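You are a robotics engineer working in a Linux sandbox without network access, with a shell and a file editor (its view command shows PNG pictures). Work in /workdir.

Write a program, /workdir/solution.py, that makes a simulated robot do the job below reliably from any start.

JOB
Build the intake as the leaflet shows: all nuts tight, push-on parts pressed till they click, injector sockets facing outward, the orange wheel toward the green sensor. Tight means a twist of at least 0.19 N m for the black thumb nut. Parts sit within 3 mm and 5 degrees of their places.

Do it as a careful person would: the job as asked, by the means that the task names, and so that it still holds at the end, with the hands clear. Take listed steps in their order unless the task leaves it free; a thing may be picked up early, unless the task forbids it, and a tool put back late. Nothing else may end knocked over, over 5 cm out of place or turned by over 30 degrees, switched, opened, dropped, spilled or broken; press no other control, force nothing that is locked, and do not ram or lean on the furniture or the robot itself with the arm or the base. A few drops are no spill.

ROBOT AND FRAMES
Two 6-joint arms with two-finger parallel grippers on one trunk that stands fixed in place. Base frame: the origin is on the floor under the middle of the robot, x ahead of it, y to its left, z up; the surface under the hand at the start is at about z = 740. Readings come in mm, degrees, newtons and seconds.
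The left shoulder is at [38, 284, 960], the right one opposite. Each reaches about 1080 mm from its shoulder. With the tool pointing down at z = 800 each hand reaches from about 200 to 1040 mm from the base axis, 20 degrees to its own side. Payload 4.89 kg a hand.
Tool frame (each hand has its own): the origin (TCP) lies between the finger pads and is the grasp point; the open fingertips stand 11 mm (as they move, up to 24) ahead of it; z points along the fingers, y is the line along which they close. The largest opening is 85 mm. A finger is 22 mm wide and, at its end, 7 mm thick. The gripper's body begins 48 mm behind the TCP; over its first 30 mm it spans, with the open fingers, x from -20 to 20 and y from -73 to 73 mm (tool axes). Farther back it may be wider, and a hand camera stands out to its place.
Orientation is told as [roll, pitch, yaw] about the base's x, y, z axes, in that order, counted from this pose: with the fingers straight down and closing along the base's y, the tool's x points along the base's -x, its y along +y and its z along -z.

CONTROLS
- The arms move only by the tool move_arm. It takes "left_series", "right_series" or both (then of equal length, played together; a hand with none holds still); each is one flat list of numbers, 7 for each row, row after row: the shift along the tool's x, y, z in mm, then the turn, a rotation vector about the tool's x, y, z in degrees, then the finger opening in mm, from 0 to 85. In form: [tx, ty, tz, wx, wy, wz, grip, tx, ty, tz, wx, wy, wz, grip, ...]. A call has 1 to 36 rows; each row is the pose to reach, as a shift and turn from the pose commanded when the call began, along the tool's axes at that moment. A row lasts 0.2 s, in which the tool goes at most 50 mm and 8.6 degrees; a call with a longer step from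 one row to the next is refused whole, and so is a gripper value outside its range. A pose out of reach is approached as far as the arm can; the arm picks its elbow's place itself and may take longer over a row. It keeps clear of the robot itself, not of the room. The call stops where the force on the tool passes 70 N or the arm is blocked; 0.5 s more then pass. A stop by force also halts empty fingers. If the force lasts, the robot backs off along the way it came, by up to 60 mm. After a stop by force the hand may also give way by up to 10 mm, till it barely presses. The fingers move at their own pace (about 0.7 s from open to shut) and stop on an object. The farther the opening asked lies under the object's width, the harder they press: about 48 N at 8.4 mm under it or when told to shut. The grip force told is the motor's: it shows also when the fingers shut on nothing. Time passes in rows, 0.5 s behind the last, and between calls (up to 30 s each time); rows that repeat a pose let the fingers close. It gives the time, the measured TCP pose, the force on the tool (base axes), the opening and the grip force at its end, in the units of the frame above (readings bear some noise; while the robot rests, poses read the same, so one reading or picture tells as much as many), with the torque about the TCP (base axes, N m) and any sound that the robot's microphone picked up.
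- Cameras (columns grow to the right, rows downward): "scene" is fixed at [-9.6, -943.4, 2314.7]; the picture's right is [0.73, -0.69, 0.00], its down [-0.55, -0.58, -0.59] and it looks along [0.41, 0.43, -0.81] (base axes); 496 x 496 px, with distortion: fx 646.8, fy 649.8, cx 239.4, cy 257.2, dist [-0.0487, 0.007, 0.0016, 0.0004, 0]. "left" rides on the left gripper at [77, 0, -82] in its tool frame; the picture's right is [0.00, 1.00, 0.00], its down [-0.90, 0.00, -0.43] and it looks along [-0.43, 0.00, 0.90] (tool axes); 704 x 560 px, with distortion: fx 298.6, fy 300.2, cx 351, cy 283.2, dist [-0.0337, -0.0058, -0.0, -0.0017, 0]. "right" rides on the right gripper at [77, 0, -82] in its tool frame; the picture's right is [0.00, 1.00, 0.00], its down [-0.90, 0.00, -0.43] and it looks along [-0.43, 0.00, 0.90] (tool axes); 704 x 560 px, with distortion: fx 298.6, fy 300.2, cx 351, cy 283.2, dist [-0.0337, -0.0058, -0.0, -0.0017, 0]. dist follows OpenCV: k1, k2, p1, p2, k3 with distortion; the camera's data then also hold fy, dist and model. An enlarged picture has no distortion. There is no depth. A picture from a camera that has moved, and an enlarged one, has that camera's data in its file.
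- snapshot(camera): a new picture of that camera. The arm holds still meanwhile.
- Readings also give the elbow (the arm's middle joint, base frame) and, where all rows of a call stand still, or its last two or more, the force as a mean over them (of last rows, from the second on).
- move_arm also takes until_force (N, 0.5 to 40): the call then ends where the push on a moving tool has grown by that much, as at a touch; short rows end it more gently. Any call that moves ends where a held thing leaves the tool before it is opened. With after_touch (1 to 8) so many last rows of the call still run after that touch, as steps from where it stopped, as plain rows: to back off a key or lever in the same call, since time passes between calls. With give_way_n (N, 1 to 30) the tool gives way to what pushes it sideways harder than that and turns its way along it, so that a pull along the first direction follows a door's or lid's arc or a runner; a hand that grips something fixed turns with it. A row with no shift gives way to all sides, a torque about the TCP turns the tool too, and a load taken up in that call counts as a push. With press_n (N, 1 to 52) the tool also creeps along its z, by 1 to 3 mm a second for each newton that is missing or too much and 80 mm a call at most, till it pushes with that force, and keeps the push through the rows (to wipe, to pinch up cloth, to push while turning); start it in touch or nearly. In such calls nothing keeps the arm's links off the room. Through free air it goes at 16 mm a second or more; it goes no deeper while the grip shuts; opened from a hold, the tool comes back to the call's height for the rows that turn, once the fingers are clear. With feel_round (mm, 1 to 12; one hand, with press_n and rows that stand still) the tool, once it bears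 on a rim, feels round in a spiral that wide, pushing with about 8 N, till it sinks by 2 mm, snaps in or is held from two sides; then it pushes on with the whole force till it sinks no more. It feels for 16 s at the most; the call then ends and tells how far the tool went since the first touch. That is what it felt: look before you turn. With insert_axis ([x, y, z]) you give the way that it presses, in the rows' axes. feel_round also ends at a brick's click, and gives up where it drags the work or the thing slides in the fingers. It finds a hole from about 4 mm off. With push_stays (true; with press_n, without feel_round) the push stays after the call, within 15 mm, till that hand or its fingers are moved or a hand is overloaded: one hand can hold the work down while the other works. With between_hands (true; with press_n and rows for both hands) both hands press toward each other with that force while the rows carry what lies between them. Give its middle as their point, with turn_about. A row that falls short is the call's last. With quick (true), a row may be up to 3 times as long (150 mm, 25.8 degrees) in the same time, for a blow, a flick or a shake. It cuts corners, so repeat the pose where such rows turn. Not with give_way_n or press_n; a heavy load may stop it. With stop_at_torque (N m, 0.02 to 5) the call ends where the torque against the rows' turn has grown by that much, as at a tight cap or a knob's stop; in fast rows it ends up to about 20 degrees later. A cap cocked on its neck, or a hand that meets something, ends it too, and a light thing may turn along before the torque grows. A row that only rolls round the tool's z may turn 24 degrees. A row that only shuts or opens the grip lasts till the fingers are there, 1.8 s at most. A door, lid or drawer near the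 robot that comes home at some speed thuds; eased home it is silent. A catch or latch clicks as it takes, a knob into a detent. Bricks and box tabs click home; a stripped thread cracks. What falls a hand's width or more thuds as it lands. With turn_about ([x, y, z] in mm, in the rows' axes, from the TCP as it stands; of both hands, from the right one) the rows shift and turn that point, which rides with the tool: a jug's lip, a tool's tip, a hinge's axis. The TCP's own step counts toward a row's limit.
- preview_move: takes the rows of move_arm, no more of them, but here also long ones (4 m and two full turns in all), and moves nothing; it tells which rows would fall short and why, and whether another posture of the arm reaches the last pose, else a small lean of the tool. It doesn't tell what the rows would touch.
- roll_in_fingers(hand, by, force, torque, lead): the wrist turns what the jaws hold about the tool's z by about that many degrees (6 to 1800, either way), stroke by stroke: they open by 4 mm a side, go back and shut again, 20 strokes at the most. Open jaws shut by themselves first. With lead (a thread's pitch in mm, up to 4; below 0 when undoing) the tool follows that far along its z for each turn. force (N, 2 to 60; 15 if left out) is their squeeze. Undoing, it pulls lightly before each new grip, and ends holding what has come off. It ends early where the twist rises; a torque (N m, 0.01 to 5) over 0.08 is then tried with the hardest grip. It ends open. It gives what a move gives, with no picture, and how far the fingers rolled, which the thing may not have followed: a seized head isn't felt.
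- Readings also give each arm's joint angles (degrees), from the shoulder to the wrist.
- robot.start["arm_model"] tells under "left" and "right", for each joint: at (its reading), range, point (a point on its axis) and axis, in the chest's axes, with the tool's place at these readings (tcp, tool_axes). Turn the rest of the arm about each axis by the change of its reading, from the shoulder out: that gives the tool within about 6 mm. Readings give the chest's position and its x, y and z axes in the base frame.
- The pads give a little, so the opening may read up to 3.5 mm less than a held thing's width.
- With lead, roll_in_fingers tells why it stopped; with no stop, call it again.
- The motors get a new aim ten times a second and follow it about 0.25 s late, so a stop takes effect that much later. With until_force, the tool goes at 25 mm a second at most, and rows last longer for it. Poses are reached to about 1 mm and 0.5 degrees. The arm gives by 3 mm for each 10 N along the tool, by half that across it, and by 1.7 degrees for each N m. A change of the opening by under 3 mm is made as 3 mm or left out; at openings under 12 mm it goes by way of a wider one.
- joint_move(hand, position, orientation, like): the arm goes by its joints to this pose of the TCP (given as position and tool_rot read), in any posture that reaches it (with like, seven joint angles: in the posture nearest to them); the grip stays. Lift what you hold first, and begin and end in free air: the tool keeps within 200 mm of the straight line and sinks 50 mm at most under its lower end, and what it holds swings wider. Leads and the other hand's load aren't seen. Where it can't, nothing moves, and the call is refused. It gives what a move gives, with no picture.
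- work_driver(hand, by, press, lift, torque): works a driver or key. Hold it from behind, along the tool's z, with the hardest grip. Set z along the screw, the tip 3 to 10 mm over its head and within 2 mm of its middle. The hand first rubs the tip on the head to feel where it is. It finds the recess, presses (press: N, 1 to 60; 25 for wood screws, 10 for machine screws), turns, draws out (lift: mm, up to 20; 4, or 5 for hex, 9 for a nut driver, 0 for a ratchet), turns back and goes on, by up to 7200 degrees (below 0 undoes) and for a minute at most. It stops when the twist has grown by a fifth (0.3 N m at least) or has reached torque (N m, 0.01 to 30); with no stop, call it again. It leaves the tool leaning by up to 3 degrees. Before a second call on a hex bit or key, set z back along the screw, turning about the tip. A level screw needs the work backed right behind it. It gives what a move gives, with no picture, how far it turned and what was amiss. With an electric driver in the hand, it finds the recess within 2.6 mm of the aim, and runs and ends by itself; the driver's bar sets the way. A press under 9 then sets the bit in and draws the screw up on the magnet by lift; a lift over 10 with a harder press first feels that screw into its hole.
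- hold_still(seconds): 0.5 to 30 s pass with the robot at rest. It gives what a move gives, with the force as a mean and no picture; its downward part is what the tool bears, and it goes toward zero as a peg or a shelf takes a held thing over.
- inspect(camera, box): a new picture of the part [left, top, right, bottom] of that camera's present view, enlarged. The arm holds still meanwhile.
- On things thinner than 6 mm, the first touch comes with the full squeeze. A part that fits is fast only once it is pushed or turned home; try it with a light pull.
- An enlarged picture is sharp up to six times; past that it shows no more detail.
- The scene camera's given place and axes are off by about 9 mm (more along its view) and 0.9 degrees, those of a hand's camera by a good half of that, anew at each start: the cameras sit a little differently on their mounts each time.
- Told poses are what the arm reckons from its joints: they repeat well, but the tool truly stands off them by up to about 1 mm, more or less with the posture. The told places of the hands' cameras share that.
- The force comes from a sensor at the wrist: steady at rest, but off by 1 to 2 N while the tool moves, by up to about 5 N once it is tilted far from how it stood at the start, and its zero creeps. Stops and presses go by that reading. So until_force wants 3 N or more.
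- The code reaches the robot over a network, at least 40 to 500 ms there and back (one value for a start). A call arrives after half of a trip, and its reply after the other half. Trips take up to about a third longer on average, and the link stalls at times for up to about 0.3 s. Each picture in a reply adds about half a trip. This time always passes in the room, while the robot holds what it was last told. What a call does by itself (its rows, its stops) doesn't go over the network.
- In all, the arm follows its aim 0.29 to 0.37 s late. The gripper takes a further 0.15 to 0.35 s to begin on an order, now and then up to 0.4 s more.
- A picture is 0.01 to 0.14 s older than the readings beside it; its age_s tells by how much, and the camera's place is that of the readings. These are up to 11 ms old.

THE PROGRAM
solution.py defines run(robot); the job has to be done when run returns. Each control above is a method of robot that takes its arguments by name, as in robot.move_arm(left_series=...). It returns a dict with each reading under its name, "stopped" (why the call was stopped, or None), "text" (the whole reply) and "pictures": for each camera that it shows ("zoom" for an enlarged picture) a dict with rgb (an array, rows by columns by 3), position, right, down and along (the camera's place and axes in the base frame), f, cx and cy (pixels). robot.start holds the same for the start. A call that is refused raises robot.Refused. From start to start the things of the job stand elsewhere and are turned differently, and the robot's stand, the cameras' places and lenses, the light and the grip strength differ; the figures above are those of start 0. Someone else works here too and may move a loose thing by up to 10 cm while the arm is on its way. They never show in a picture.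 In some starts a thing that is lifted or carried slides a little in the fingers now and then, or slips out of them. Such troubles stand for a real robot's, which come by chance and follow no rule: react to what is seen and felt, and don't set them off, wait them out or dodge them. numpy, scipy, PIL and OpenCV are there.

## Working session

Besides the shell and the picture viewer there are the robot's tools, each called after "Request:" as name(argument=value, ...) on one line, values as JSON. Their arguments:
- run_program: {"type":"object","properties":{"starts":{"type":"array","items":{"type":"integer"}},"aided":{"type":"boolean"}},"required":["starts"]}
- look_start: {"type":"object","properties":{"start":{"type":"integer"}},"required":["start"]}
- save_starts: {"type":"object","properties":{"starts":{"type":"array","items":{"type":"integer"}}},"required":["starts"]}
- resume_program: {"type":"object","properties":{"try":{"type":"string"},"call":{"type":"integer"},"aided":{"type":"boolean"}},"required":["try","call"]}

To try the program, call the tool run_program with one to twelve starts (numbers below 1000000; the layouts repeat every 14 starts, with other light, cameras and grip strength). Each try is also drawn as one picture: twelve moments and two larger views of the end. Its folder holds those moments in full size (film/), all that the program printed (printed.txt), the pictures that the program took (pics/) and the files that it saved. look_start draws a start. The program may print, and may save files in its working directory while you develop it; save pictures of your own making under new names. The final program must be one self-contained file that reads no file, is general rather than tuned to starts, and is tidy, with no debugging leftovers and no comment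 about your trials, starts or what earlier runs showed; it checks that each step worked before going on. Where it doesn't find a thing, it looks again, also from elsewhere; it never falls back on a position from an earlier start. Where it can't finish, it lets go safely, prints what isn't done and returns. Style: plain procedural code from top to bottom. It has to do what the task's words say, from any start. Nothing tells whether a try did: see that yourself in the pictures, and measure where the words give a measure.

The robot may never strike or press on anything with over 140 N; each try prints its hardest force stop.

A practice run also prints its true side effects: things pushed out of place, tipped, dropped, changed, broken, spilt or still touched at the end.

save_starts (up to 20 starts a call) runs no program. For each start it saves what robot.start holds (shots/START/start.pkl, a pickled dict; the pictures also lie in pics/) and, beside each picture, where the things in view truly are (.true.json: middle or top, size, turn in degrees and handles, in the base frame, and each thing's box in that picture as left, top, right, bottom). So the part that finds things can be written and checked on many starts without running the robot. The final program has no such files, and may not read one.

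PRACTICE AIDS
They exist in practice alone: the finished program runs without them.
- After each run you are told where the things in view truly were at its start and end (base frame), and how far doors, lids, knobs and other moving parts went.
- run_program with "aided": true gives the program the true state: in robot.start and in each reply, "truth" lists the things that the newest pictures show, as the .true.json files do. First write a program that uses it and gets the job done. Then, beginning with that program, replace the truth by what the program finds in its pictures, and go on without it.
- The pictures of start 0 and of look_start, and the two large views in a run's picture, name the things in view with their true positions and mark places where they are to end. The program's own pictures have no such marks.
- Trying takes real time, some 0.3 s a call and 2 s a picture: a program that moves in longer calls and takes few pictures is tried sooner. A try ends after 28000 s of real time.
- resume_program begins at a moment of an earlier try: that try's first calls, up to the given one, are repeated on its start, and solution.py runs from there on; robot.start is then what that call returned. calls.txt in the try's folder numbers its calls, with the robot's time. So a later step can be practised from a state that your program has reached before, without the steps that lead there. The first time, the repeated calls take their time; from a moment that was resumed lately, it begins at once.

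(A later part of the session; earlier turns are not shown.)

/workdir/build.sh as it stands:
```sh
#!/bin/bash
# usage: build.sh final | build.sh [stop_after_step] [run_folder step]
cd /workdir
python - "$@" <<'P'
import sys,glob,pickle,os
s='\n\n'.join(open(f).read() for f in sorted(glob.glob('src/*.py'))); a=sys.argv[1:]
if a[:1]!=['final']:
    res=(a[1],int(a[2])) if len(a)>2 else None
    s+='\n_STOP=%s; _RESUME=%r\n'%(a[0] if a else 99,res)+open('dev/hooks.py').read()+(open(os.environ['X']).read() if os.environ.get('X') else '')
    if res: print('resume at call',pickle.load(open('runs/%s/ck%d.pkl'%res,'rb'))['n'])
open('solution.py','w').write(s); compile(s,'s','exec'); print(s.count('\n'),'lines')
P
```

```bash
cd /workdir && time python dev/t_cov2.py true; cat src/50_planning.py
```

```text
[396, 398] 0.83(0.51)d1/1 0.82(0.51)d1/1 0.81(0.50)d1/1 0.74(0.46)d2/1 10.1s
[513, 517] 0.76(0.52)d2/33 0.76(0.53)d1/34 0.29(0.34)d26/28 0.28(0.35)d28/26 9.5s
[783, 786] 0.97(0.59)d2/0 0.96(0.59)d2/0 0.94(0.58)d2/0 0.94(0.58)d2/0 9.3s
[798, 802, 801] 0.81(0.42)d1/0 0.77(0.41)d1/1 0.75(0.40)d1/1 0.74(0.39)d1/1 14.5s
[790, 789] 0.85(0.44)d1/0 0.84(0.49)d5/5 0.84(0.48)d8/6 0.80(0.43)d6/2 9.4s
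[455, 458] 0.70(0.47)d1/4 0.70(0.47)d1/4 0.69(0.47)d1/4 0.69(0.47)d1/4 10.2s
[394, 396] 0.90(0.50)d2/7 0.89(0.51)d2/7 0.89(0.51)d2/7 0.89(0.50)d2/7 9.4s
[426, 428] 0.87(0.54)d1/32 0.87(0.54)d1/32 0.87(0.54)d1/32 0.87(0.54)d1/32 9.7s
[530, 533] 0.82(0.48)d0/1 0.82(0.48)d1/2 0.82(0.48)d1/2 0.81(0.48)d1/2 9.6s
# ---------------------------------------------------------------- room to move

MAP_CORNER, MAP_SIZE = np.array([250, -950]), np.array([1200, 1900])
# From easy to tight: the fingers' gap beside the part, the margin to other things, and the cost of it.
ROOMS = ((6, 4, 0), (4, 2.5, 1), (2.5, 1.2, 3))
ARM_MARGIN = 68


def footprint(thing):
    """The heights of a thing's top over the cells of the map that it covers."""
    if not np.array_equal(thing.get('drawn'), thing['pose']):
        thing['drawn'], thing['patches'] = thing['pose'], []
        for piece in model(thing['kind'])['solids']:
            corners = apply(thing['pose'], np.vstack(piece['rings']))[:, :2] - MAP_CORNER
            low, high = (np.clip(c, 0, MAP_SIZE).astype(int) for c in (corners.min(0), corners.max(0) + 2))
            x, y = np.arange(low[0], high[0])[:, None] + MAP_CORNER[0], np.arange(low[1], high[1]) + MAP_CORNER[1]
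            normals = piece['normals'] @ thing['pose'][:3, :3].T
            bottom, top = np.zeros(high - low), np.full(high - low, 2000.0)
            for (a, b, c), offset in zip(normals, piece['offsets'] + normals @ thing['pose'][:3, 3]):
                height = (offset - a * x - b * y) / (c or 1e-9)
                bottom, top = (np.maximum(bottom, height), top) if c < 0 else (bottom, np.minimum(top, height))
            thing['patches'].append((tuple(map(slice, low, high)), np.where(top >= bottom, top, 0).astype(np.int16)))
    return thing['patches']


def height_map(things):
    heights = np.zeros(MAP_SIZE, np.int16)
    for thing in things:
        for cells, tops in footprint(thing):
            heights[cells] = np.maximum(heights[cells], tops)
    return heights


def widened(heights, margin):
    size = 2 * round(margin) + 1
    shape = cv2.getStructuringElement(cv2.MORPH_ELLIPSE if margin < 5 else cv2.MORPH_RECT, (size, size))
    return cv2.dilate(heights, shape) + np.int16(margin + 1)


def room_maps(heights):
    """A map for the hand in each of the ROOMS, and one for the arm."""
    return [widened(heights, margin) for _, margin, _ in ROOMS] + [widened(heights, ARM_MARGIN)]


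def height_at(heights, points):
    return heights[tuple(np.clip(points[..., k] - MAP_CORNER[k] + 0.5, 0, MAP_SIZE[k] - 1).astype(int) for k in (0, 1))]


def clear_of(heights, points, floor=1.3):
    """Whether each point lies over the map and over the table."""
    return (points[..., 2] > height_at(heights, points)) & (points[..., 2] > TABLE + floor)


@functools.lru_cache(None)
def hand_points(opening):
    """Points on the hand; the farther from the fingertips, the more they stand out."""
    pads, pieces = pad_pieces(opening), gripper_pieces(opening)
    cloud = [edge_samples(pads, 4)[:, 0], *(ring for piece in pads for ring in piece['rings'])]
    for solids, step, margin in ((pieces[len(pads):], 7, 0.5), (WRIST_PIECES, 13, 5)):
        points, normals, _ = surface_samples(solids, step)
        cloud += [points + margin * normals, edge_samples(solids, 2 * step)[:, 0]]
    return np.vstack(cloud)


def arm_is_clear(hand, poses, tall):
    """Whether the arm's links stay over the table and over the arm's map."""
    return clear_of(tall, arm_balls(hand, poses)[..., :8, :], ARM_MARGIN).all()


def room_at(hand, T, width, maps):
    """The easiest of the ROOMS in which the fingers can come down round a part and shut; None if none."""
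    if clear_of(maps[-2], apply(T, hand_points(round(width)))).all() and arm_is_clear(hand, T, maps[-1]):
        for room, heights in zip(ROOMS, maps):
            points = hand_points(min(85, round(width + 2 * room[0])))
            if all(clear_of(heights, apply(P, points)).all() for P in (T, backed_off(T, 20))):
                return room
    return None


def backed_off(T, distance):
    """The pose from which the fingers come down: as straight above as the plane of their pads allows."""
    return shifted(T, distance * unit(Z - T[..., :3, 1] * T[..., 2:3, 1]))


def way_is_clear(hand, poses, heights, tall):
    """Whether the arm, the hand and what it holds can pass through the poses."""
    poses = np.concatenate([line(A, B, 12) for A, B in zip(poses, poses[1:])])
    joints = joints_for(hand, poses)
    balls = arm_at(hand, joints)[1]
    if not in_range(joints, 5).all() or not clear_of(tall, balls[:, :9], ARM_MARGIN).all():
        return False
    if arm_gap(balls, arm_balls(other(hand), other(hand)['aim'])).min() < 10 or shoulder_gap(hand, balls).min() < 5:
        return False
    points = hand_points(round(min(85, hand['opening'])))
    if hand['held']:
        points = np.vstack([points, apply(hand['hold'], skin_points(hand['held']['kind'], 500))])
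    return clear_of(heights, apply(poses, points), 8).all()


def way_up(hand, T, height):
    """The corners of a way up from a pose; at the end of the arm's reach it slants towards the shoulder."""
    inward = unit((hand['shoulder'] - T[:3, 3]) * [1, 1, 0])
    for early, late in ((0, 0), (0, 0.3), (0, 0.6), (0.3, 0.6)):
        first = shifted(T, min(height, 30) * (Z + early * inward))
        top = shifted(first, max(height - 30, 0) * (Z + late * inward))
        if in_range(joints_for(hand, np.array([first, top])), 2 + 10 * early).all():
            return [T, first, top]
    return None


def plan_way(hand, goal):
    """Rows that lead to a pose, over all that stands between."""
    plain = height_map(others())
    heights, tall = widened(plain, 12), widened(plain, ARM_MARGIN)
    rises = []
    for T in (hand['aim'], goal):
        ways = filter(None, (way_up(hand, T, height) for height in (0, 20, 45, 75, 110, 150, 200, 260)))
        rises.append([way for way in ways if way_is_clear(hand, [way[-1]] * 2, heights, tall)])
    ends = sorted(itertools.product(*rises), key=lambda pair: pair[0][-1][2, 3] + pair[1][-1][2, 3])
    inner = shifted(between(hand['aim'], goal, 0.5), 0)
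    inner[:3, 3] = 520, inner[1, 3], TABLE + 330
    for through in ([], [inner]):
        for up, down in ends:
            stations = [up[-1], *through, down[-1]]
            across = [T for A, B in zip(stations, stations[1:]) for T in joint_way(hand, A, B, 20 if hand['held'] else 35)]
            if in_range(joints_for(hand, np.array(stations)), 5).all() and way_is_clear(hand, [up[-1]] + across, heights, tall):
                rows = [[T for A, B, step in zip(way, way[1:], steps) if not np.allclose(A, B) for T in line(A, B, step)]
                        for way, steps in ((up, (20, 20)), (down[::-1], (20, 10)))]
                return rows[0] + across + rows[1]
    return None


# ---------------------------------------------------------------- holds and routes

def pinch(at, width, spins_of_fingers, tilts, bites, cost=0, axes=np.eye(3)):
    """Holds whose pads meet at a point. `bites` tells how far the fingertips reach past it."""
    at = np.array([0, 0, at] if np.isscalar(at) else at, float)
    turns = pairs(turn(np.array(spins_of_fingers)[:, None] * Z), turn(np.array(tilts)[:, None] * Y))
    return [(pose(at, axes) @ turns @ pose(R=DOWN) @ pose((bite - fingertip(width)) * Z), width, cost + 0.7 * i)
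            for i, bite in enumerate(bites)]


def around(middles, spread, step):
    return [middle + offset for middle in middles for offset in np.arange(-spread, spread + 0.1, step)]


ANY_SPIN, ALONG_X, ALONG_Y = range(0, 360, 15), (90, 270), (0, 180)
STEEP, ANY_TILT, SIDEWAYS = around([0], 30, 7.5), around([0], 135, 7.5), around([-90, 90], 40, 10)
ENDS = rot(90 * X)
PINCHES = {
    'injector': pinch(31, 17, around(ALONG_Y, 15, 7.5), STEEP, (7, 4))
    + pinch(9, 17, np.arange(0, 360, 7.5), SIDEWAYS, (5.5, 3.5)) + pinch(12, 17, np.arange(0, 360, 7.5), SIDEWAYS, (5.5, 3.5), 0.3)
    + pinch((-5.2, 0, 31.5), 27.3, around(ALONG_X, 7.5, 7.5), SIDEWAYS, (5, 3), 1)
    + pinch(52, 10, np.arange(0, 360, 7.5), SIDEWAYS, (4,), 2) + pinch(26, 52, ALONG_Y, ANY_SPIN, (5, 3), 2, ENDS),
    'rail': [hold for y in (0, -20, 20) for hold in pinch((0, y, 18), 19, ALONG_X, ANY_TILT, (7, 2), abs(y) / 10)],
    'cover': pinch(53, 40, ANY_SPIN, STEEP, (4.5, 3, 1.5)),
    'nut': pinch(9.6, 23.2, ANY_SPIN, ANY_TILT + [-6, -4.5, 4.5, 6], (5.5, 3, 1))
    + pinch(6.5, 23.2, ANY_SPIN, SIDEWAYS, (5.5, 3, 1), 0.5) + pinch(7.5, 15, ALONG_Y, ANY_SPIN, (7,), 2, ENDS),
    'blue trumpet': pinch(53, 50, ANY_SPIN, ANY_TILT, (12, 7)) + pinch(9.5, 42, ANY_SPIN, SIDEWAYS, (10,), 1),
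    'silver trumpet': pinch(35, 50, ANY_SPIN, ANY_TILT, (11, 7)) + pinch(9.5, 42, ANY_SPIN, SIDEWAYS, (10,), 1),
    'green sensor': pinch(16, 18, ANY_SPIN, ANY_TILT, (6, 4)) + pinch(4, 19, ANY_SPIN, SIDEWAYS, (6, 4), 1.5)
    + pinch(13, 26, ALONG_Y, ANY_SPIN, (7,), 2, ENDS),
    'grey sensor': pinch(9.5, 20, ALONG_X, ANY_TILT, (5.5, 3.5)) + pinch(9.5, 28, ALONG_Y, ANY_TILT, (5.5, 3.5))
    + pinch(12.5, 25, ALONG_Y, ANY_SPIN, (4,), 2, ENDS),
    'restrictor': pinch(50, 47, ANY_SPIN, ANY_TILT, (11, 7)) + pinch(8, 49, ANY_SPIN, SIDEWAYS, (11,), 1)
    + pinch(31, 62, ALONG_Y, ANY_SPIN, (10,), 2, ENDS),
    'throttle': pinch(17, 48.6, ANY_SPIN, ANY_TILT, (9, 4)) + pinch(32, 39.6, ANY_SPIN, STEEP, (4.5,), 2),
    'filter': pinch(50, 48, ANY_SPIN, ANY_TILT, (10, 5)) + pinch(13, 57.2, ANY_SPIN, SIDEWAYS, (8,), 1),
}


def only_pads_touch(points, width):
    """Whether a part, given by its points in the tool's frame, keeps clear of the rest of the gripper."""
    x, y, z = points.T
    back = fingertip(width) - z
    beside = (back > 0) & (abs(x) < np.interp(back, (0, 3.7, 30, 36), (7.3, 11.3, 11.3, 20)))
    return not (beside & (abs(y) < width / 2 + 35) & ((abs(y) > width / 2 + 1) | (z < -45))).any()


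@functools.lru_cache(None)
def holds(kind):
    """The tool poses in a part's frame at which it is usually held, their widths and their costs."""
    points = np.vstack([skin_points(kind, 1500), model(kind)['corners']])
    kept = [(G, width, cost) for poses, width, cost in PINCHES[kind] for G in poses
            if only_pads_touch(apply(inv(G), points), width)]
    return tuple(map(np.array, zip(*kept)))


def rough_holds(hand, kind, P, count=20000):
    """Holds found by trial for a part as it lies: wherever two of its faces would meet the pads squarely."""
    m, random, up = model(kind), np.random.default_rng(), P[2, :3]
    skin, normals = (m[key][::1 + len(m['skin']) // 3000] for key in ('skin', 'skin_normals'))
    i = random.choice(np.flatnonzero(abs(normals @ up) < 0.6), count)
    y = unit(normals[i] + random.normal(0, 0.07, (count, 3)))
    z = np.einsum('nij,nj->ni', rot(y * random.uniform(-60, 60, (count, 1))), unit(y * (y @ up)[:, None] - up))
    tips = pose(skin[i], np.stack([np.cross(y, z), y, z], -1)) @ pose(random.uniform((-6, 0, 3), (6, 0, 11), (count, 3)))
    kept = [(np.eye(4), 0, np.inf)]
    for G in tips[stance_cost(hand, P @ tips @ pose(-22 * Z)) < np.inf][:4000]:
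        points, facing = apply(inv(G), skin), normals @ G[:3, 1]
        x, y, z = points.T
        under_pads = (z < 0) & (z > -36) & (abs(x) < np.interp(-z, (0, 3.7), (7, 11)))
        low, high = y[under_pads].min(), y[under_pads].max()
        a, b = (points[under_pads & (z < -2.5) & (abs(y - face) < 0.6) & (side * facing > 0.93)] for face, side in ((low, -1), (high, 1)))
        if len(a) and len(b) and high - low < 72 and norm((a[:, None] - b)[..., ::2], axis=-1).min() < 1.5 + (high - low) / 6:
            middle, bite = apply(G, (a.mean(0) + b.mean(0)) / 2), min(-a[:, 2].min(), -b[:, 2].min(), 8)
            G = G @ pose([0, (low + high) / 2, -fingertip(high - low)])
            if only_pads_touch(apply(inv(G), skin), high - low):
                kept.append((G, high - low, 8 - bite + norm(np.cross(middle - m['centre'], up)) / 8))
    return tuple(map(np.array, zip(*kept)))


def stance_cost(hand, T, rise=30):
    """How awkward tool poses are for an arm; infinite where it cannot take them and rise from them."""
    joints = joints_for(hand, T)
    fine = in_range(joints) & in_range(joints_for(hand, shifted(T, rise * Z))) & (shoulder_gap(hand, arm_at(hand, joints)[1]) > 30)
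    cost = (joints[..., 5] / 130) ** 4 + (18 / joints[..., 2].clip(8)) ** 2 + ((joints[..., 4] - 90) / 65) ** 4
    for missed in hand['unreached']:
        cost += 10 * (norm((T - missed)[..., :3, 3], axis=-1) < 100) * (angle(T[..., :3, 2], missed[:3, 2]) < 20)
    return np.where(fine, cost + norm(T[..., :3, 3] - hand['shoulder'], axis=-1) / 400, np.inf)


def lean(T):
    return angle(T[..., :3, 2], -Z)


def cheapest(legs):
    return min(filter(None, legs), key=lambda leg: leg['cost'], default=None)


def picks(hand, choice, P, maps):
    """The holds of a choice by which a hand can take a part from a pose, the cheapest first."""
    grips, widths, costs = choice
    T = P @ grips
    cost = costs + stance_cost(hand, T) + (lean(T) / 30) ** 2 + (T[:, 2, 1] / 0.15) ** 2
    rooms = [(i, room_at(hand, T[i], widths[i], maps)) for i in np.flatnonzero((cost < np.inf) & (lean(T) < 63) & (abs(T[:, 2, 1]) < 0.62))]
    found = [dict(cost=cost[i] + room[2], hand=hand, hold=grips[i], width=widths[i], pick_room=room) for i, room in rooms if room]
    return sorted(found, key=lambda pick: pick['cost'])


def holds_from_above(hand, kind, most_lean):
    """The holds by which a hand might bring a part to its seat, whether or not it can take it so."""
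    return [dict(cost=cost, hand=hand, hold=G, width=width) for G, width, cost in zip(*holds(kind)) if lean(G) < most_lean]


def carry(options, goals, maps, most_lean):
    """The cheapest of one hand's picks and the goal poses that go together, as a leg of a route; None if none."""
    if not options:
        return None
    T = pairs(goals, np.array([pick['hold'] for pick in options]))
    upright = np.flatnonzero(lean(T) < most_lean)
    cost = np.array([pick['cost'] for pick in options])[upright % len(options)]
    cost += stance_cost(options[0]['hand'], T[upright]) + (lean(T[upright]) / (most_lean / 2.5)) ** 2
    best = None
    for k in np.argsort(cost)[:150]:
        if cost[k] >= (best['cost'] if best else np.inf):
            break
        pick = options[upright[k] % len(options)]
        room = room_at(pick['hand'], T[upright[k]], pick['width'], maps)
        if room:
            best = cheapest([best, dict(pick, cost=cost[k] + room[2] / 2, goal=goals[upright[k] // len(options)], room=room)])
    return best


def hands_apart(A, width_a, B, width_b):
    """Whether two hands can hold the same part, the second coming in with its fingers open."""
    solids = gripper_pieces(round(width_a + 8)) + gripper_pieces(round(width_a)) + WRIST_PIECES
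    return all(depth_in(solids, apply(inv(A) @ B, hand_points(round(width_b + gap)))).max() < -1.8 for gap in (0, 11))


def from_shoulders(places):
    return np.max([norm((places - hand['shoulder'])[:, :2], axis=1) for hand in world['hands']], axis=0)


def meeting(giver, A, B):
    """A pose over the table at which two hands can hold a part by the holds A and B, and draw back; None if none."""
    places = places_on_table(65)
    places = places[np.argsort(from_shoulders(places) + 1000 * ~on_table(places, 120))[:5]]
    turns = pairs(np.concatenate([[np.eye(4)], pairs(spins(45), turn(np.outer((30, 60, 90), X)))]), spins(15))
    poses = pairs(pose(np.vstack([places + 140 * Z, places + 230 * Z])), turns)
    stances = [(hand, np.array([poses @ G, poses @ G @ pose(-110 * Z)])) for hand, G in ((giver, A), (other(giver), B))]
    cost = poses[:, 2, 3] / 100 - 4 * poses[:, 2, 2]
    cost += sum(stance_cost(hand, T).sum(0) + (lean(T[0]) / 90) ** 4 for hand, T in stances)
    heights, tall = (widened(height_map(others()), margin) for margin in (35, 80))
    for i in np.argsort(cost)[:min(400, np.isfinite(cost).sum())]:
        a, b = (arm_balls(hand, T[:, i]) for hand, T in stances)
        if arm_gap(a[:, None], b, 8).min() > 75 and clear_of(tall, np.array([a, b])[:, :, :9], 80).all():
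            if all(clear_of(heights, apply(T[:, i], hand_points(30)), 35).all() for _, T in stances):
                return poses[i]
    return None


def hand_over_leg(kind, options, goals, maps, most_lean):
    """A leg on which the other hand takes the part over and brings it to the goal; None if none."""
    giver = options[0]['hand']
    from_above = holds_from_above(other(giver), kind, most_lean)
    for _ in range(6):
        second = carry(from_above, goals, maps, most_lean)
        if not second:
            break
        apart = [pick for pick in options if norm((pick['hold'] - second['hold'])[:3, 3]) > 20 and pick['hold'][2, 3] < 30]
        for pick in apart[:25 if kind == 'injector' else 150]:
            if hands_apart(pick['hold'], pick['width'], second['hold'], second['width']):
                if meeting(giver, pick['hold'], second['hold']) is not None:
                    return dict(pick, cost=pick['cost'] + second['cost'], second=second)
        from_above = [pick for pick in from_above if pick['hold'] is not second['hold']]
    return None


def near_edge(places):
    """How far places lie within the margin of the table from which a part might roll off."""
    return np.maximum(240 - abs(places[..., None, :2] - world['table']).min((-1, -2)), 0)


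def room_round(heights, places):
    return height_at(cv2.distanceTransform((heights == 0).astype(np.uint8), cv2.DIST_L2, 3), places)


def free_spots(heights, count):
    """Roomy places on the table, within easy reach and well away from its edges."""
    places = places_on_table(20)
    places = places[on_table(places, 55)]
    room = room_round(heights, places)
    merit, spots = np.minimum(room, 90) - np.maximum(from_shoulders(places) - 820, 0) / 8 - near_edge(places) / 4, []
    for spot in world['bad spots']:
        merit[norm(places - spot, axis=1) < 70] -= 100
    while len(spots) < count and merit.max() > -np.inf:
        spots.append((places[merit.argmax()], room[merit.argmax()]))
        merit[norm(places - spots[-1][0], axis=1) < 90] = -np.inf
    return spots


def with_room(kind, poses, heights):
    """Those of some poses at which a part keeps clear of the things in a map."""
    return poses[clear_of(heights, apply(poses, skin_points(kind, 1500)), -1).all(1)]


def resting_goals(kind, heights):
    """Sets of poses in which a part can be put down on the way, upright ones first."""
    m, crowded = model(kind), widened(heights, 6)
    rests = sorted(m['rests'][:{'injector': 2, 'rail': 1}.get(kind)], key=lambda rest: -rest[2, 2])
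    spots = [spot for spot, room in free_spots(heights, 8) if room > min(m['radius'], 60) + 10]
    for rest in rests:
        for spot in spots:
            poses = with_room(kind, pose(spot) @ spins(15) @ rest, crowded)
            if len(poses) >= 6:
                yield from [poses] if kind in ROUND and abs(rest[2, 2]) > 0.9 else np.array_split(poses, 6)


def plan_route(thing, seats, most_lean, rough):
    """The first leg of the shortest route of a part to one of its seat poses; None if none.

    A `rough` route begins with a hold found by trial, which only serves to get the part to a better place.
    """
    kind, heights, hands = thing['kind'], height_map(others(thing)), world['hands']
    maps = room_maps(heights)
    if not any(carry(holds_from_above(hand, kind, most_lean), seats, maps, most_lean) for hand in hands):
        return None
    routes, seen, detours = [[]], list(thing.get('stops', [])), 0
    while routes:
        route = routes.pop(0)
        P, by_trial = route[-1]['goal'] if route else thing['pose'], rough and not route
        options = [picks(hand, rough_holds(hand, kind, P) if by_trial else holds(kind), P, maps) for hand in hands]
        leg = None if by_trial else cheapest(carry(found, seats, maps, most_lean) for found in options)
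        if not leg and (kind == 'injector' and not by_trial or kind == 'rail' and P[2, 2] < 0.5):
            leg = cheapest(hand_over_leg(kind, found, seats, maps, most_lean) for found in options if found)
        if leg:
            return dict(route[0] if route else leg, last=not route)
        if any(options) and detours < 8:
            detours += 1
            stops = (cheapest(carry(found, goals, maps, 63) for found in options) for goals in resting_goals(kind, heights))
            fresh = [leg for leg in stops if leg and not any(same_pose(kind, leg['goal'], T, 30, 30) for T in seen)]
            for leg in sorted(fresh, key=lambda leg: leg['cost'] - 10 * leg['goal'][2, 2] + near_edge(leg['goal'][:3, 3]) / 40)[:8]:
                seen.append(leg['goal'])
                routes.append(route + [leg])
            routes.sort(key=lambda route: 0.9 * len(route) - round(route[-1]['goal'][2, 2]))
    return None


def drag_ways(thing, heights):
    """The free level shifts of a part, along its axis if it can roll; those towards more room and the arms first."""
    P, ways = thing['pose'], 60 * spins(10)[:, :3, 0]
    rolls = thing['kind'] in (*ROUND, 'injector') and abs(P[2, 2]) < 0.5
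    points = apply(P, model(thing['kind'])['spots']) + 2 * Z
    free = [clear_of(heights, points + share * ways[:, None], 0).sum(1) for share in np.linspace(0, 1, 7)]
    ways = ways[(np.min(free, axis=0) == free[0]) & (abs(ways @ P[:3, 2]) >= 55 * rolls)]
    ends = centre_of(thing) + ways
    reach = np.min([norm((ends - hand['shoulder'])[:, :2], axis=1) for hand in world['hands']], axis=0)
    return ways[np.argsort(np.maximum(reach, 900) + near_edge(ends) / 2 - np.minimum(room_round(heights, ends), 70))]


def plan_drag(thing, count=20000):
    """A hand, a tool pose with the shut fingertips on top of a part, and a shift that is free for both; None if none."""
    m, P, random = model(thing['kind']), thing['pose'], np.random.default_rng()
    heights, own = height_map(others(thing)), height_map([thing])
    turns = rot(random.uniform(-55, 55, (count, 3)) * [1, 1, 0]) @ rot(random.uniform(0, 360, (count, 1)) * Z) @ DOWN
    corners = apply(pose(R=turns), np.vstack([piece['rings'][1] for piece in pad_pieces(0)]))
    spots = random.choice(apply(P, m['skin'][m['skin_normals'] @ P[2, :3] > 0.97]), count)
    poses = pose(spots - corners[range(count), corners[..., 2].argmin(1)], turns)
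    cost = lean(poses) / 15 + norm((spots - centre_of(thing))[:, :2], axis=1) / 5 - spots[:, 2] / 3
    maps, points = room_maps(heights), hand_points(0)
    for way in drag_ways(thing, heights)[:8]:
        for hand in sorted(world['hands'], key=lambda hand: norm(hand['shoulder'] - P[:3, 3])):
            costs = cost + stance_cost(hand, poses, 10) + stance_cost(hand, shifted(poses, way), 10)
            for i in np.argsort(costs)[:min(300, np.isfinite(costs).sum())]:
                path = shifted(poses[i], np.outer(np.linspace(0, 1, 7), way))
                if clear_of(own, apply(poses[i], points) + Z).all() and arm_is_clear(hand, path, maps[-1]):
                    if clear_of(maps[1], apply(path, points), 3).all():
                        return hand, poses[i], way
    return None
real	1m34.759s
user	1m32.084s
sys	0m0.428s
```

```bash
cd /workdir && X=dev/x10.py ./build.sh
```

```text
2304 lines
```

Request:
run_program(starts=[70,75], aided=true)

```text
start 70: the program ran to its end; ended at 7000 s after 2444 calls; force stops 1, the hardest at 77 N; side effects: in throttle on the floor; in filter is still touched; picture: runs/045_start70/film.png
truly, at the start (base frame, mm): red fuel rail middle [731.0, 72.0, 754.0], turned 174.0 degrees; carbon plenum cover middle [572.0, -169.0, 769.0], turned -86.0 degrees; short silver trumpet middle [592.0, -531.0, 758.0], turned -136.0 degrees; long blue trumpet middle [890.0, -217.0, 767.0], turned 80.0 degrees; long blue trumpet middle [785.0, -599.0, 767.0], turned 171.0 degrees; short silver trumpet middle [729.0, -381.0, 758.0], turned 158.0 degrees; fuel injector middle [807.0, 349.0, 748.0], turned 69.0 degrees; fuel injector middle [626.0, 191.0, 748.0], turned -109.0 degrees; fuel injector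 middle [948.0, 189.0, 748.0], turned -108.0 degrees; fuel injector middle [665.0, -113.0, 750.0], turned 148.0 degrees; black thumb nut middle [535.0, 140.0, 747.0], turned -81.0 degrees; black thumb nut middle [723.0, 295.0, 747.0], turned -29.0 degrees; black thumb nut middle [795.0, 252.0, 747.0], turned 17.0 degrees; black thumb nut middle [600.0, 318.0, 747.0], turned -80.0 degrees; grey pressure sensor middle [588.0, -404.0, 750.0], turned -29.0 degrees; green temperature sensor middle [736.0, -658.0, 749.0], turned 163.0 degrees
truly, at the end (base frame, mm): red fuel rail middle [716.0, -178.0, 813.0], turned -90.0 degrees; carbon plenum cover middle [808.0, -170.0, 831.0], turned -90.0 degrees; fuel injector middle [725.0, -74.0, 782.0], turned -90.0 degrees; fuel injector middle [725.0, -138.0, 782.0], turned -89.0 degrees; fuel injector middle [725.0, -266.0, 782.0], turned -89.0 degrees; fuel injector middle [725.0, -202.0, 782.0], turned -91.0 degrees; black thumb nut middle [702.0, -106.0, 834.0], turned -2.0 degrees; black thumb nut middle [792.0, -338.0, 813.0], turned 4.0 degrees; black thumb nut middle [702.0, -234.0, 834.0], turned 41.0 degrees; black thumb nut middle [792.0, -2.0, 813.0], turned -168.0 degrees; grey pressure sensor middle [808.0, -88.0, 860.0], turned -90.0 degrees; green temperature sensor middle [808.0, -252.0, 860.0], turned 7.0 degrees; white restrictor middle [741.0, -222.0, 848.0], turned -149.0 degrees; throttle body middle [102.0, -245.0, 18.0], turned 149.0 degrees; red air filter middle [809.0, -169.0, 973.0], turned -59.0 degrees; leaflet middle [1059.0, -213.0, 873.0], turned -86.0 degrees
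Trouble: the nut slipped out
Trouble: the silver trumpet slipped out
Trouble: the blue trumpet slipped out
Trouble: the fingers missed the blue trumpet
Trouble: the right arm did not get through: stopped in row 3 (right hand): the force on the tool passed its limit at 77 N (the readings are from after the stop); the commanded pose is now the measured one
Trouble: the cover slipped out
FAILED 16
FAILED 16

start 75: the program ran to its end; ended at 5210 s after 1812 calls; force stops 0; side effects: in filter on the floor; picture: runs/045_start75/film.png
truly, at the start (base frame, mm): red fuel rail middle [665.0, 389.0, 754.0], turned 180.0 degrees; carbon plenum cover middle [532.0, 142.0, 769.0], turned -92.0 degrees; short silver trumpet middle [859.0, -109.0, 758.0], turned -91.0 degrees; long blue trumpet middle [875.0, 67.0, 767.0], turned -77.0 degrees; long blue trumpet middle [590.0, -375.0, 767.0], turned -86.0 degrees; short silver trumpet middle [712.0, -269.0, 758.0], turned -71.0 degrees; fuel injector middle [569.0, 467.0, 748.0], turned 60.0 degrees; fuel injector middle [834.0, 179.0, 748.0], turned -35.0 degrees; fuel injector middle [819.0, 336.0, 748.0], turned 13.0 degrees; fuel injector middle [579.0, 563.0, 748.0], turned 149.0 degrees; black thumb nut middle [854.0, 258.0, 747.0], turned 141.0 degrees; black thumb nut middle [616.0, 251.0, 747.0], turned 113.0 degrees; black thumb nut middle [624.0, 141.0, 747.0], turned 143.0 degrees; black thumb nut middle [846.0, 563.0, 747.0], turned -167.0 degrees; grey pressure sensor middle [605.0, -275.0, 750.0], turned -44.0 degrees; green temperature sensor middle [540.0, -144.0, 749.0], turned 61.0 degrees
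truly, at the end (base frame, mm): red fuel rail middle [666.0, 122.0, 813.0], turned -90.0 degrees; carbon plenum cover middle [758.0, 129.0, 831.0], turned -90.0 degrees; fuel injector middle [675.0, 34.0, 782.0], turned -91.0 degrees; fuel injector middle [675.0, 98.0, 782.0], turned -90.0 degrees; fuel injector middle [675.0, 162.0, 782.0], turned -90.0 degrees; fuel injector middle [675.0, 226.0, 782.0], turned -89.0 degrees; black thumb nut middle [652.0, 66.0, 834.0], turned -159.0 degrees; black thumb nut middle [742.0, -38.0, 813.0], turned -119.0 degrees; black thumb nut middle [742.0, 298.0, 813.0], turned -134.0 degrees; black thumb nut middle [652.0, 194.0, 834.0], turned -108.0 degrees; grey pressure sensor middle [807.0, -160.0, 753.0], turned 180.0 degrees; green temperature sensor middle [758.0, 47.0, 860.0], turned -10.0 degrees; white restrictor middle [758.0, 129.0, 881.0], turned 121.0 degrees; throttle body middle [655.0, 295.0, 768.0], turned -59.0 degrees; red air filter middle [435.0, -203.0, 27.0], turned -122.0 degrees; injector block middle [718.0, 475.0, 747.0], turned -90.0 degrees
Trouble: the injector slipped out
Trouble: the nut slipped out
Trouble: the silver trumpet slipped out
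Trouble: the blue trumpet slipped out
Trouble: the grey sensor slipped out
Trouble: the grey sensor cannot be taken from where it lies
FAILED 14
FAILED 16
FAILED 16
The intake is built.
```

```bash
cd /workdir; grep -E "=== STEP|DROP|SLIP|TROUBLE|FAILED|leant|Error|END" runs/045_start70/log.txt | cut -c1-190 | head -120
```

```text
  32   67.2  === STEP 0 injector cpu 54
  73  176.5  === STEP 1 injector cpu 61
 111  253.2  === STEP 2 injector cpu 67
 151  336.0  === STEP 3 injector cpu 73
 192  419.1  === STEP 4 rail cpu 79
 214  456.2  === STEP 5 nut cpu 82
 226  491.2  DROP nut [-110.6  119.8   95.2]
 227  493.5  TROUBLE the nut slipped out
 228  495.3  === STEP 5 nut cpu 90
 259  714.9  === STEP 6 nut cpu 104
 269  745.9   SLIP left at [739.  222.2 799.4] rel base [-69.6 392.7  59.7] pick ('nut', [724.0, 296.0, 768.0], 737.8) w 0.0 44.3 None ['put_down']
 269  745.9   TROUBLE the nut slipped out
 270  748.5  === STEP 6 nut cpu 118
 304  833.1  DROP nut [-86.  -18.4 117.5]
 305  835.4  TROUBLE the nut slipped out
 306  837.2  === STEP 6 nut cpu 137
 354 1154.3  === STEP 7 silver trumpet cpu 234
 365 1181.0  DROP silver trumpet [-33.2  39.   84.9]
 366 1183.3  TROUBLE the silver trumpet slipped out
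 367 1185.7  === STEP 7 silver trumpet cpu 237
 419 1374.6  DROP silver trumpet [ 12.5 108.3  91.1]
 420 1377.0  TROUBLE the silver trumpet slipped out
 421 1379.4  === STEP 7 silver trumpet cpu 334
 460 1508.2  === STEP 8 blue trumpet cpu 389
 471 1533.8  DROP blue trumpet [ -8.2 -52.3  65.7]
 472 1536.1  TROUBLE the blue trumpet slipped out
 473 1538.5  === STEP 8 blue trumpet cpu 392
 530 1696.1  === STEP 9 blue trumpet cpu 455
 540 1714.3  DROP blue trumpet [ 33.6 -42.6  75.6]
 541 1716.8  TROUBLE the blue trumpet slipped out
 542 1719.2  === STEP 9 blue trumpet cpu 457
 606 1909.2  === STEP 10 silver trumpet cpu 522
 616 1929.3  DROP silver trumpet [  -5.9 -110.    85.4]
 617 1931.6  TROUBLE the silver trumpet slipped out
 618 1933.8  === STEP 10 silver trumpet cpu 525
 667 2110.5  DROP silver trumpet [-36.4 -69.  110.7]
 668 2112.7  TROUBLE the silver trumpet slipped out
 669 2114.9  === STEP 10 silver trumpet cpu 610
 710 2243.8  === STEP 11 cover cpu 662
 743 2341.5    TROUBLE the fingers missed the blue trumpet
 743 2341.5  === STEP 8 blue trumpet cpu 699
 802 2476.1    TROUBLE the right arm did not get through: stopped in row 3 (right hand): the force on the tool passed its limit at 77 N (the readings are from after the stop); the commanded 
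 810 2491.7  === STEP 8 blue trumpet cpu 732
 859 2621.7  === STEP 9 blue trumpet cpu 772
 926 2759.4  === STEP 11 cover cpu 787
 946 2800.8    SLIP right at [ 571.8 -168.9  892.4] rel base [-236.5    1.7  152.9] pick ('cover', [572.0, -169.0, 811.0], 2792.6) w 0.0 39.0 None ['insert', 'line_up']
 946 2800.8    TROUBLE the cover slipped out
 947 2803.2  === STEP 11 cover cpu 791
 986 2866.4  === STEP 12 nut cpu 797
1056 3034.4  DROP nut [  1.5 157.1 119.7]
1057 3036.8  TROUBLE the nut slipped out
1058 3038.6  === STEP 12 nut cpu 843
1131 3357.9  === STEP 13 nut cpu 864
1142 3389.2    TROUBLE the fingers missed the nut
1142 3389.2  === STEP 13 nut cpu 873
1154 3426.9   SLIP left at [731.9  65.9 830.6] rel base [-76.3 236.4  91.1] pick ('nut', [703.0, 294.0, 763.0], 3415.4) w 0.0 44.4 thud ['put_down']
1154 3426.9   TROUBLE the nut slipped out
1155 3429.3  === STEP 13 nut cpu 889
1173 3482.6   SLIP left at [756.6  83.2 813.9] rel base [-51.6 253.7  74.4] pick ('nut', [849.0, 118.0, 770.0], 3474.4) w 0.0 44.2 None ['put_down']
1173 3482.6   TROUBLE the nut slipped out
1174 3485.0  === STEP 13 nut cpu 909
1236 3630.4  DROP nut [ -26.8 -113.9  128. ]
1237 3632.7  TROUBLE the nut slipped out
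1238 3634.5  === STEP 13 nut cpu 933
1277 3897.5  === STEP 14 grey sensor cpu 983
1305 3955.5  DROP grey sensor [  6.3  80.5 134.8]
1306 3957.7  TROUBLE the grey sensor slipped out
1307 3959.9  === STEP 14 grey sensor cpu 987
1324 4004.4  SLIP right at [ 906.2 -185.6  857. ] rel base [ 98.  -15.1 117.5] pick ('grey sensor', [906.0, -186.0, 767.0], 3996.6) w 0.0 43.8 None []
1324 4004.4  TROUBLE the grey sensor slipped out
1325 4007.0  === STEP 14 grey sensor cpu 991
1361 4073.6  === STEP 15 green sensor cpu 995
1391 4143.2  DROP green sensor [ -6.6 -67.6 147. ]
1392 4145.6  TROUBLE the green sensor slipped out
1393 4147.4  === STEP 15 green sensor cpu 1001
1503 4420.7  TROUBLE the green sensor cannot be taken from where it lies
1503 4420.7  === STEP 15 green sensor cpu 1060
1529 4469.0  === STEP 16 restrictor cpu 1063
1573 4554.4  DROP restrictor [-30.4 -34.5 144.2]
1574 4556.8  TROUBLE the restrictor slipped out
1575 4559.0  === STEP 16 restrictor cpu 1071
1728 4983.4  TROUBLE no restrictor is to be seen
1728 4983.4  === STEP 16 restrictor cpu 1197
1728 4983.4  TROUBLE no restrictor is to be seen
1728 4983.4  === STEP 16 restrictor cpu 1197
1728 4983.4  TROUBLE no restrictor is to be seen
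1728 4983.4  === STEP 16 restrictor cpu 1197
1728 4983.4  TROUBLE no restrictor is to be seen
1728 4983.4  === STEP 16 restrictor cpu 1197
1728 4983.4  TROUBLE no restrictor is to be seen
1728 4983.4  === STEP 16 restrictor cpu 1197
1728 4983.4  TROUBLE no restrictor is to be seen
1728 4983.4  === STEP 16 restrictor cpu 1197
1728 4983.4  TROUBLE no restrictor is to be seen
1728 4983.4  === STEP 16 restrictor cpu 1197
1728 4983.4  TROUBLE no restrictor is to be seen
1728 4983.4  === STEP 16 restrictor cpu 1197
1728 4983.4  TROUBLE no restrictor is to be seen
1728 4983.4  === STEP 16 restrictor cpu 1197
1728 4983.4  TROUBLE no restrictor is to be seen
1728 4983.4  === STEP 16 restrictor cpu 1197
1728 4983.4  TROUBLE no restrictor is to be seen
1728 4983.4  FAILED 16
1728 4983.4  === STEP 16 throttle cpu 1197
1739 5008.7  DROP throttle [ 19.5 -39.2 160.4]
1740 5011.1  TROUBLE the throttle slipped out
1741 5013.5  === STEP 16 throttle cpu 1199
1809 5224.8   SLIP right at [ 724.6 -459.6  920.1] rel base [ -83.6 -289.1  180.6] pick ('throttle', [752.0, -430.0, 775.0], 5213.6) w 22.4 1.3 thud ['put_down']
1809 5224.8   TROUBLE the throttle slipped out
1810 5227.4  === STEP 16 throttle cpu 1288
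1997 5922.8  TROUBLE no throttle is to be seen
1997 5922.8  === STEP 16 throttle cpu 1640
1997 5922.8  TROUBLE no throttle is to be seen
1997 5922.8  === STEP 16 throttle cpu 1640
1997 5922.8  TROUBLE no throttle is to be seen
1997 5922.8  === STEP 16 throttle cpu 1640
1997 5922.8  TROUBLE no throttle is to be seen
1997 5922.8  === STEP 16 throttle cpu 1640
1997 5922.8  TROUBLE no throttle is to be seen
1997 5922.8  === STEP 16 throttle cpu 1640
```

```bash
cd /workdir && grep -E "=== STEP|DROP|SLIP|TROUBLE|FAILED|leant|Error|END" runs/045_start75/log.txt | cut -c1-190 | head -120
```

```text
  34   72.2  === STEP 0 injector cpu 50
  45  133.0   SLIP left at [679.  252.1 850.2] rel base [-78.8 122.9 110.1] pick ('injector', [552.0, 471.0, 767.0], 123.2) w 0.0 49.1 thud ['hand_over']
  45  133.0   TROUBLE the injector slipped out
  46  135.3  === STEP 0 injector cpu 61
  97  229.7  === STEP 1 injector cpu 68
 141  313.4  === STEP 2 injector cpu 73
 182  391.1  === STEP 3 injector cpu 80
 231  503.7  === STEP 4 rail cpu 109
 265  558.0  === STEP 5 nut cpu 115
 275  580.8  DROP nut [-99.4  72.1 121.2]
 276  582.9  TROUBLE the nut slipped out
 277  584.6  === STEP 5 nut cpu 120
 307  788.0  === STEP 6 nut cpu 129
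 317  808.7  DROP nut [-79.2 -18.7 105. ]
 318  810.8  TROUBLE the nut slipped out
 319  812.5  === STEP 6 nut cpu 134
 360 1086.6  === STEP 7 silver trumpet cpu 205
 371 1110.5  DROP silver trumpet [-7.5 15.7 79. ]
 372 1112.6  TROUBLE the silver trumpet slipped out
 373 1115.1  === STEP 7 silver trumpet cpu 209
 402 1232.9  DROP silver trumpet [-22.9  85.1  92.1]
 403 1235.0  TROUBLE the silver trumpet slipped out
 404 1237.3  === STEP 7 silver trumpet cpu 270
 431 1284.9  === STEP 8 blue trumpet cpu 280
 441 1303.5  DROP blue trumpet [13.1 32.7 76.1]
 442 1305.5  TROUBLE the blue trumpet slipped out
 443 1307.8  === STEP 8 blue trumpet cpu 283
 553 1561.7  === STEP 9 blue trumpet cpu 351
 569 1596.1  DROP blue trumpet [  9.3 -54.6  73.3]
 570 1598.2  TROUBLE the blue trumpet slipped out
 571 1600.5  === STEP 9 blue trumpet cpu 355
 622 1700.3  === STEP 10 silver trumpet cpu 365
 668 1790.5  DROP silver trumpet [  5.  -63.4 107.7]
 669 1792.8  TROUBLE the silver trumpet slipped out
 670 1795.1  === STEP 10 silver trumpet cpu 375
 732 1977.7  DROP silver trumpet [   6.7 -110.    81.2]
 733 1980.0  TROUBLE the silver trumpet slipped out
 734 1982.3  === STEP 10 silver trumpet cpu 442
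 792 2149.4  === STEP 11 cover cpu 501
 848 2264.3  === STEP 11 cover cpu 529
 879 2308.6  === STEP 12 nut cpu 534
 890 2330.9  DROP nut [-27.5 152.4 120. ]
 891 2332.9  TROUBLE the nut slipped out
 892 2334.6  === STEP 12 nut cpu 538
 952 2643.7  === STEP 13 nut cpu 595
 983 2713.3  DROP nut [  -4.6 -179.3   94.3]
 984 2715.4  TROUBLE the nut slipped out
 985 2717.1  === STEP 13 nut cpu 605
1052 3007.0  === STEP 14 grey sensor cpu 639
1084 3076.5  DROP grey sensor [-20.7  60.9 128.8]
1085 3078.8  TROUBLE the grey sensor slipped out
1086 3080.9  === STEP 14 grey sensor cpu 644
1142 3277.8  DROP grey sensor [ -6.6  13.2 138.9]
1143 3280.1  TROUBLE the grey sensor slipped out
1143 3280.1  === STEP 14 grey sensor cpu 729
1160 3343.7  TROUBLE the grey sensor cannot be taken from where it lies
1160 3343.7  === STEP 14 grey sensor cpu 785
1181 3427.7  TROUBLE the grey sensor cannot be taken from where it lies
1181 3427.7  === STEP 14 grey sensor cpu 819
1206 3512.0  TROUBLE the grey sensor cannot be taken from where it lies
1206 3512.0  === STEP 14 grey sensor cpu 862
1226 3584.3  TROUBLE the grey sensor cannot be taken from where it lies
1226 3584.3  === STEP 14 grey sensor cpu 906
1232 3603.4  Error Traceback (most recent call last):
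ValueError: a cannot be empty unless no samples are taken
1232 3603.4  === STEP 14 grey sensor cpu 938
1252 3690.9  TROUBLE the grey sensor cannot be taken from where it lies
1252 3690.9  === STEP 14 grey sensor cpu 981
1258 3711.6  Error Traceback (most recent call last):
ValueError: a cannot be empty unless no samples are taken
1258 3711.6  === STEP 14 grey sensor cpu 1014
1278 3795.2  TROUBLE the grey sensor cannot be taken from where it lies
1278 3795.2  === STEP 14 grey sensor cpu 1052
1284 3813.2  Error Traceback (most recent call last):
ValueError: a cannot be empty unless no samples are taken
1284 3813.2  === STEP 14 grey sensor cpu 1086
1304 3900.4  TROUBLE the grey sensor cannot be taken from where it lies
1304 3900.4  FAILED 14
1304 3900.4  === STEP 14 green sensor cpu 1123
1332 3951.5  DROP green sensor [   7.1 -102.6  139.9]
1333 3953.8  TROUBLE the green sensor slipped out
1334 3955.5  === STEP 14 green sensor cpu 1128
1378 4073.4  === STEP 15 restrictor cpu 1170
1409 4137.7  SLIP left at [754.2 -45.6 920.4] rel base [  -3.8 -175.2  180.5] pick ('restrictor', [729.0, -140.0, 800.0], 4129.7) w 22.7 1.9 None []
1409 4137.7  TROUBLE the restrictor slipped out
1410 4140.0  === STEP 15 restrictor cpu 1176
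1465 4243.9  === STEP 16 throttle cpu 1185
1479 4274.7  DROP throttle [  2.    4.4 186.6]
1480 4277.0  TROUBLE the throttle slipped out
1481 4279.1  === STEP 16 throttle cpu 1189
1654 4826.5  TROUBLE no throttle is to be seen
1654 4826.5  === STEP 16 throttle cpu 1421
1654 4826.5  TROUBLE no throttle is to be seen
1654 4826.5  === STEP 16 throttle cpu 1421
1654 4826.5  TROUBLE no throttle is to be seen
1654 4826.5  === STEP 16 throttle cpu 1421
1654 4826.5  TROUBLE no throttle is to be seen
1654 4826.5  === STEP 16 throttle cpu 1421
1654 4826.5  TROUBLE no throttle is to be seen
1654 4826.5  === STEP 16 throttle cpu 1421
1654 4826.5  TROUBLE no throttle is to be seen
1654 4826.5  === STEP 16 throttle cpu 1421
1654 4826.5  TROUBLE no throttle is to be seen
1654 4826.5  === STEP 16 throttle cpu 1421
1654 4826.5  TROUBLE no throttle is to be seen
1654 4826.5  === STEP 16 throttle cpu 1421
1654 4826.5  TROUBLE no throttle is to be seen
1654 4826.5  === STEP 16 throttle cpu 1421
1654 4826.5  TROUBLE no throttle is to be seen
1654 4826.5  === STEP 16 throttle cpu 1421
1654 4826.5  TROUBLE no throttle is to be seen
1654 4826.5  FAILED 16
1654 4826.5  === STEP 16 filter cpu 1421
1665 4853.3  DROP filter [ -9.2 -36.8 203.2]
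1666 4855.6  TROUBLE the filter slipped out
1667 4857.9  === STEP 16 filter cpu 1422
1811 5206.7  TROUBLE no filter is to be seen
1811 5206.7  === STEP 16 filter cpu 1502
1811 5206.7  TROUBLE no filter is to be seen
1811 5206.7  === STEP 16 filter cpu 1502
```

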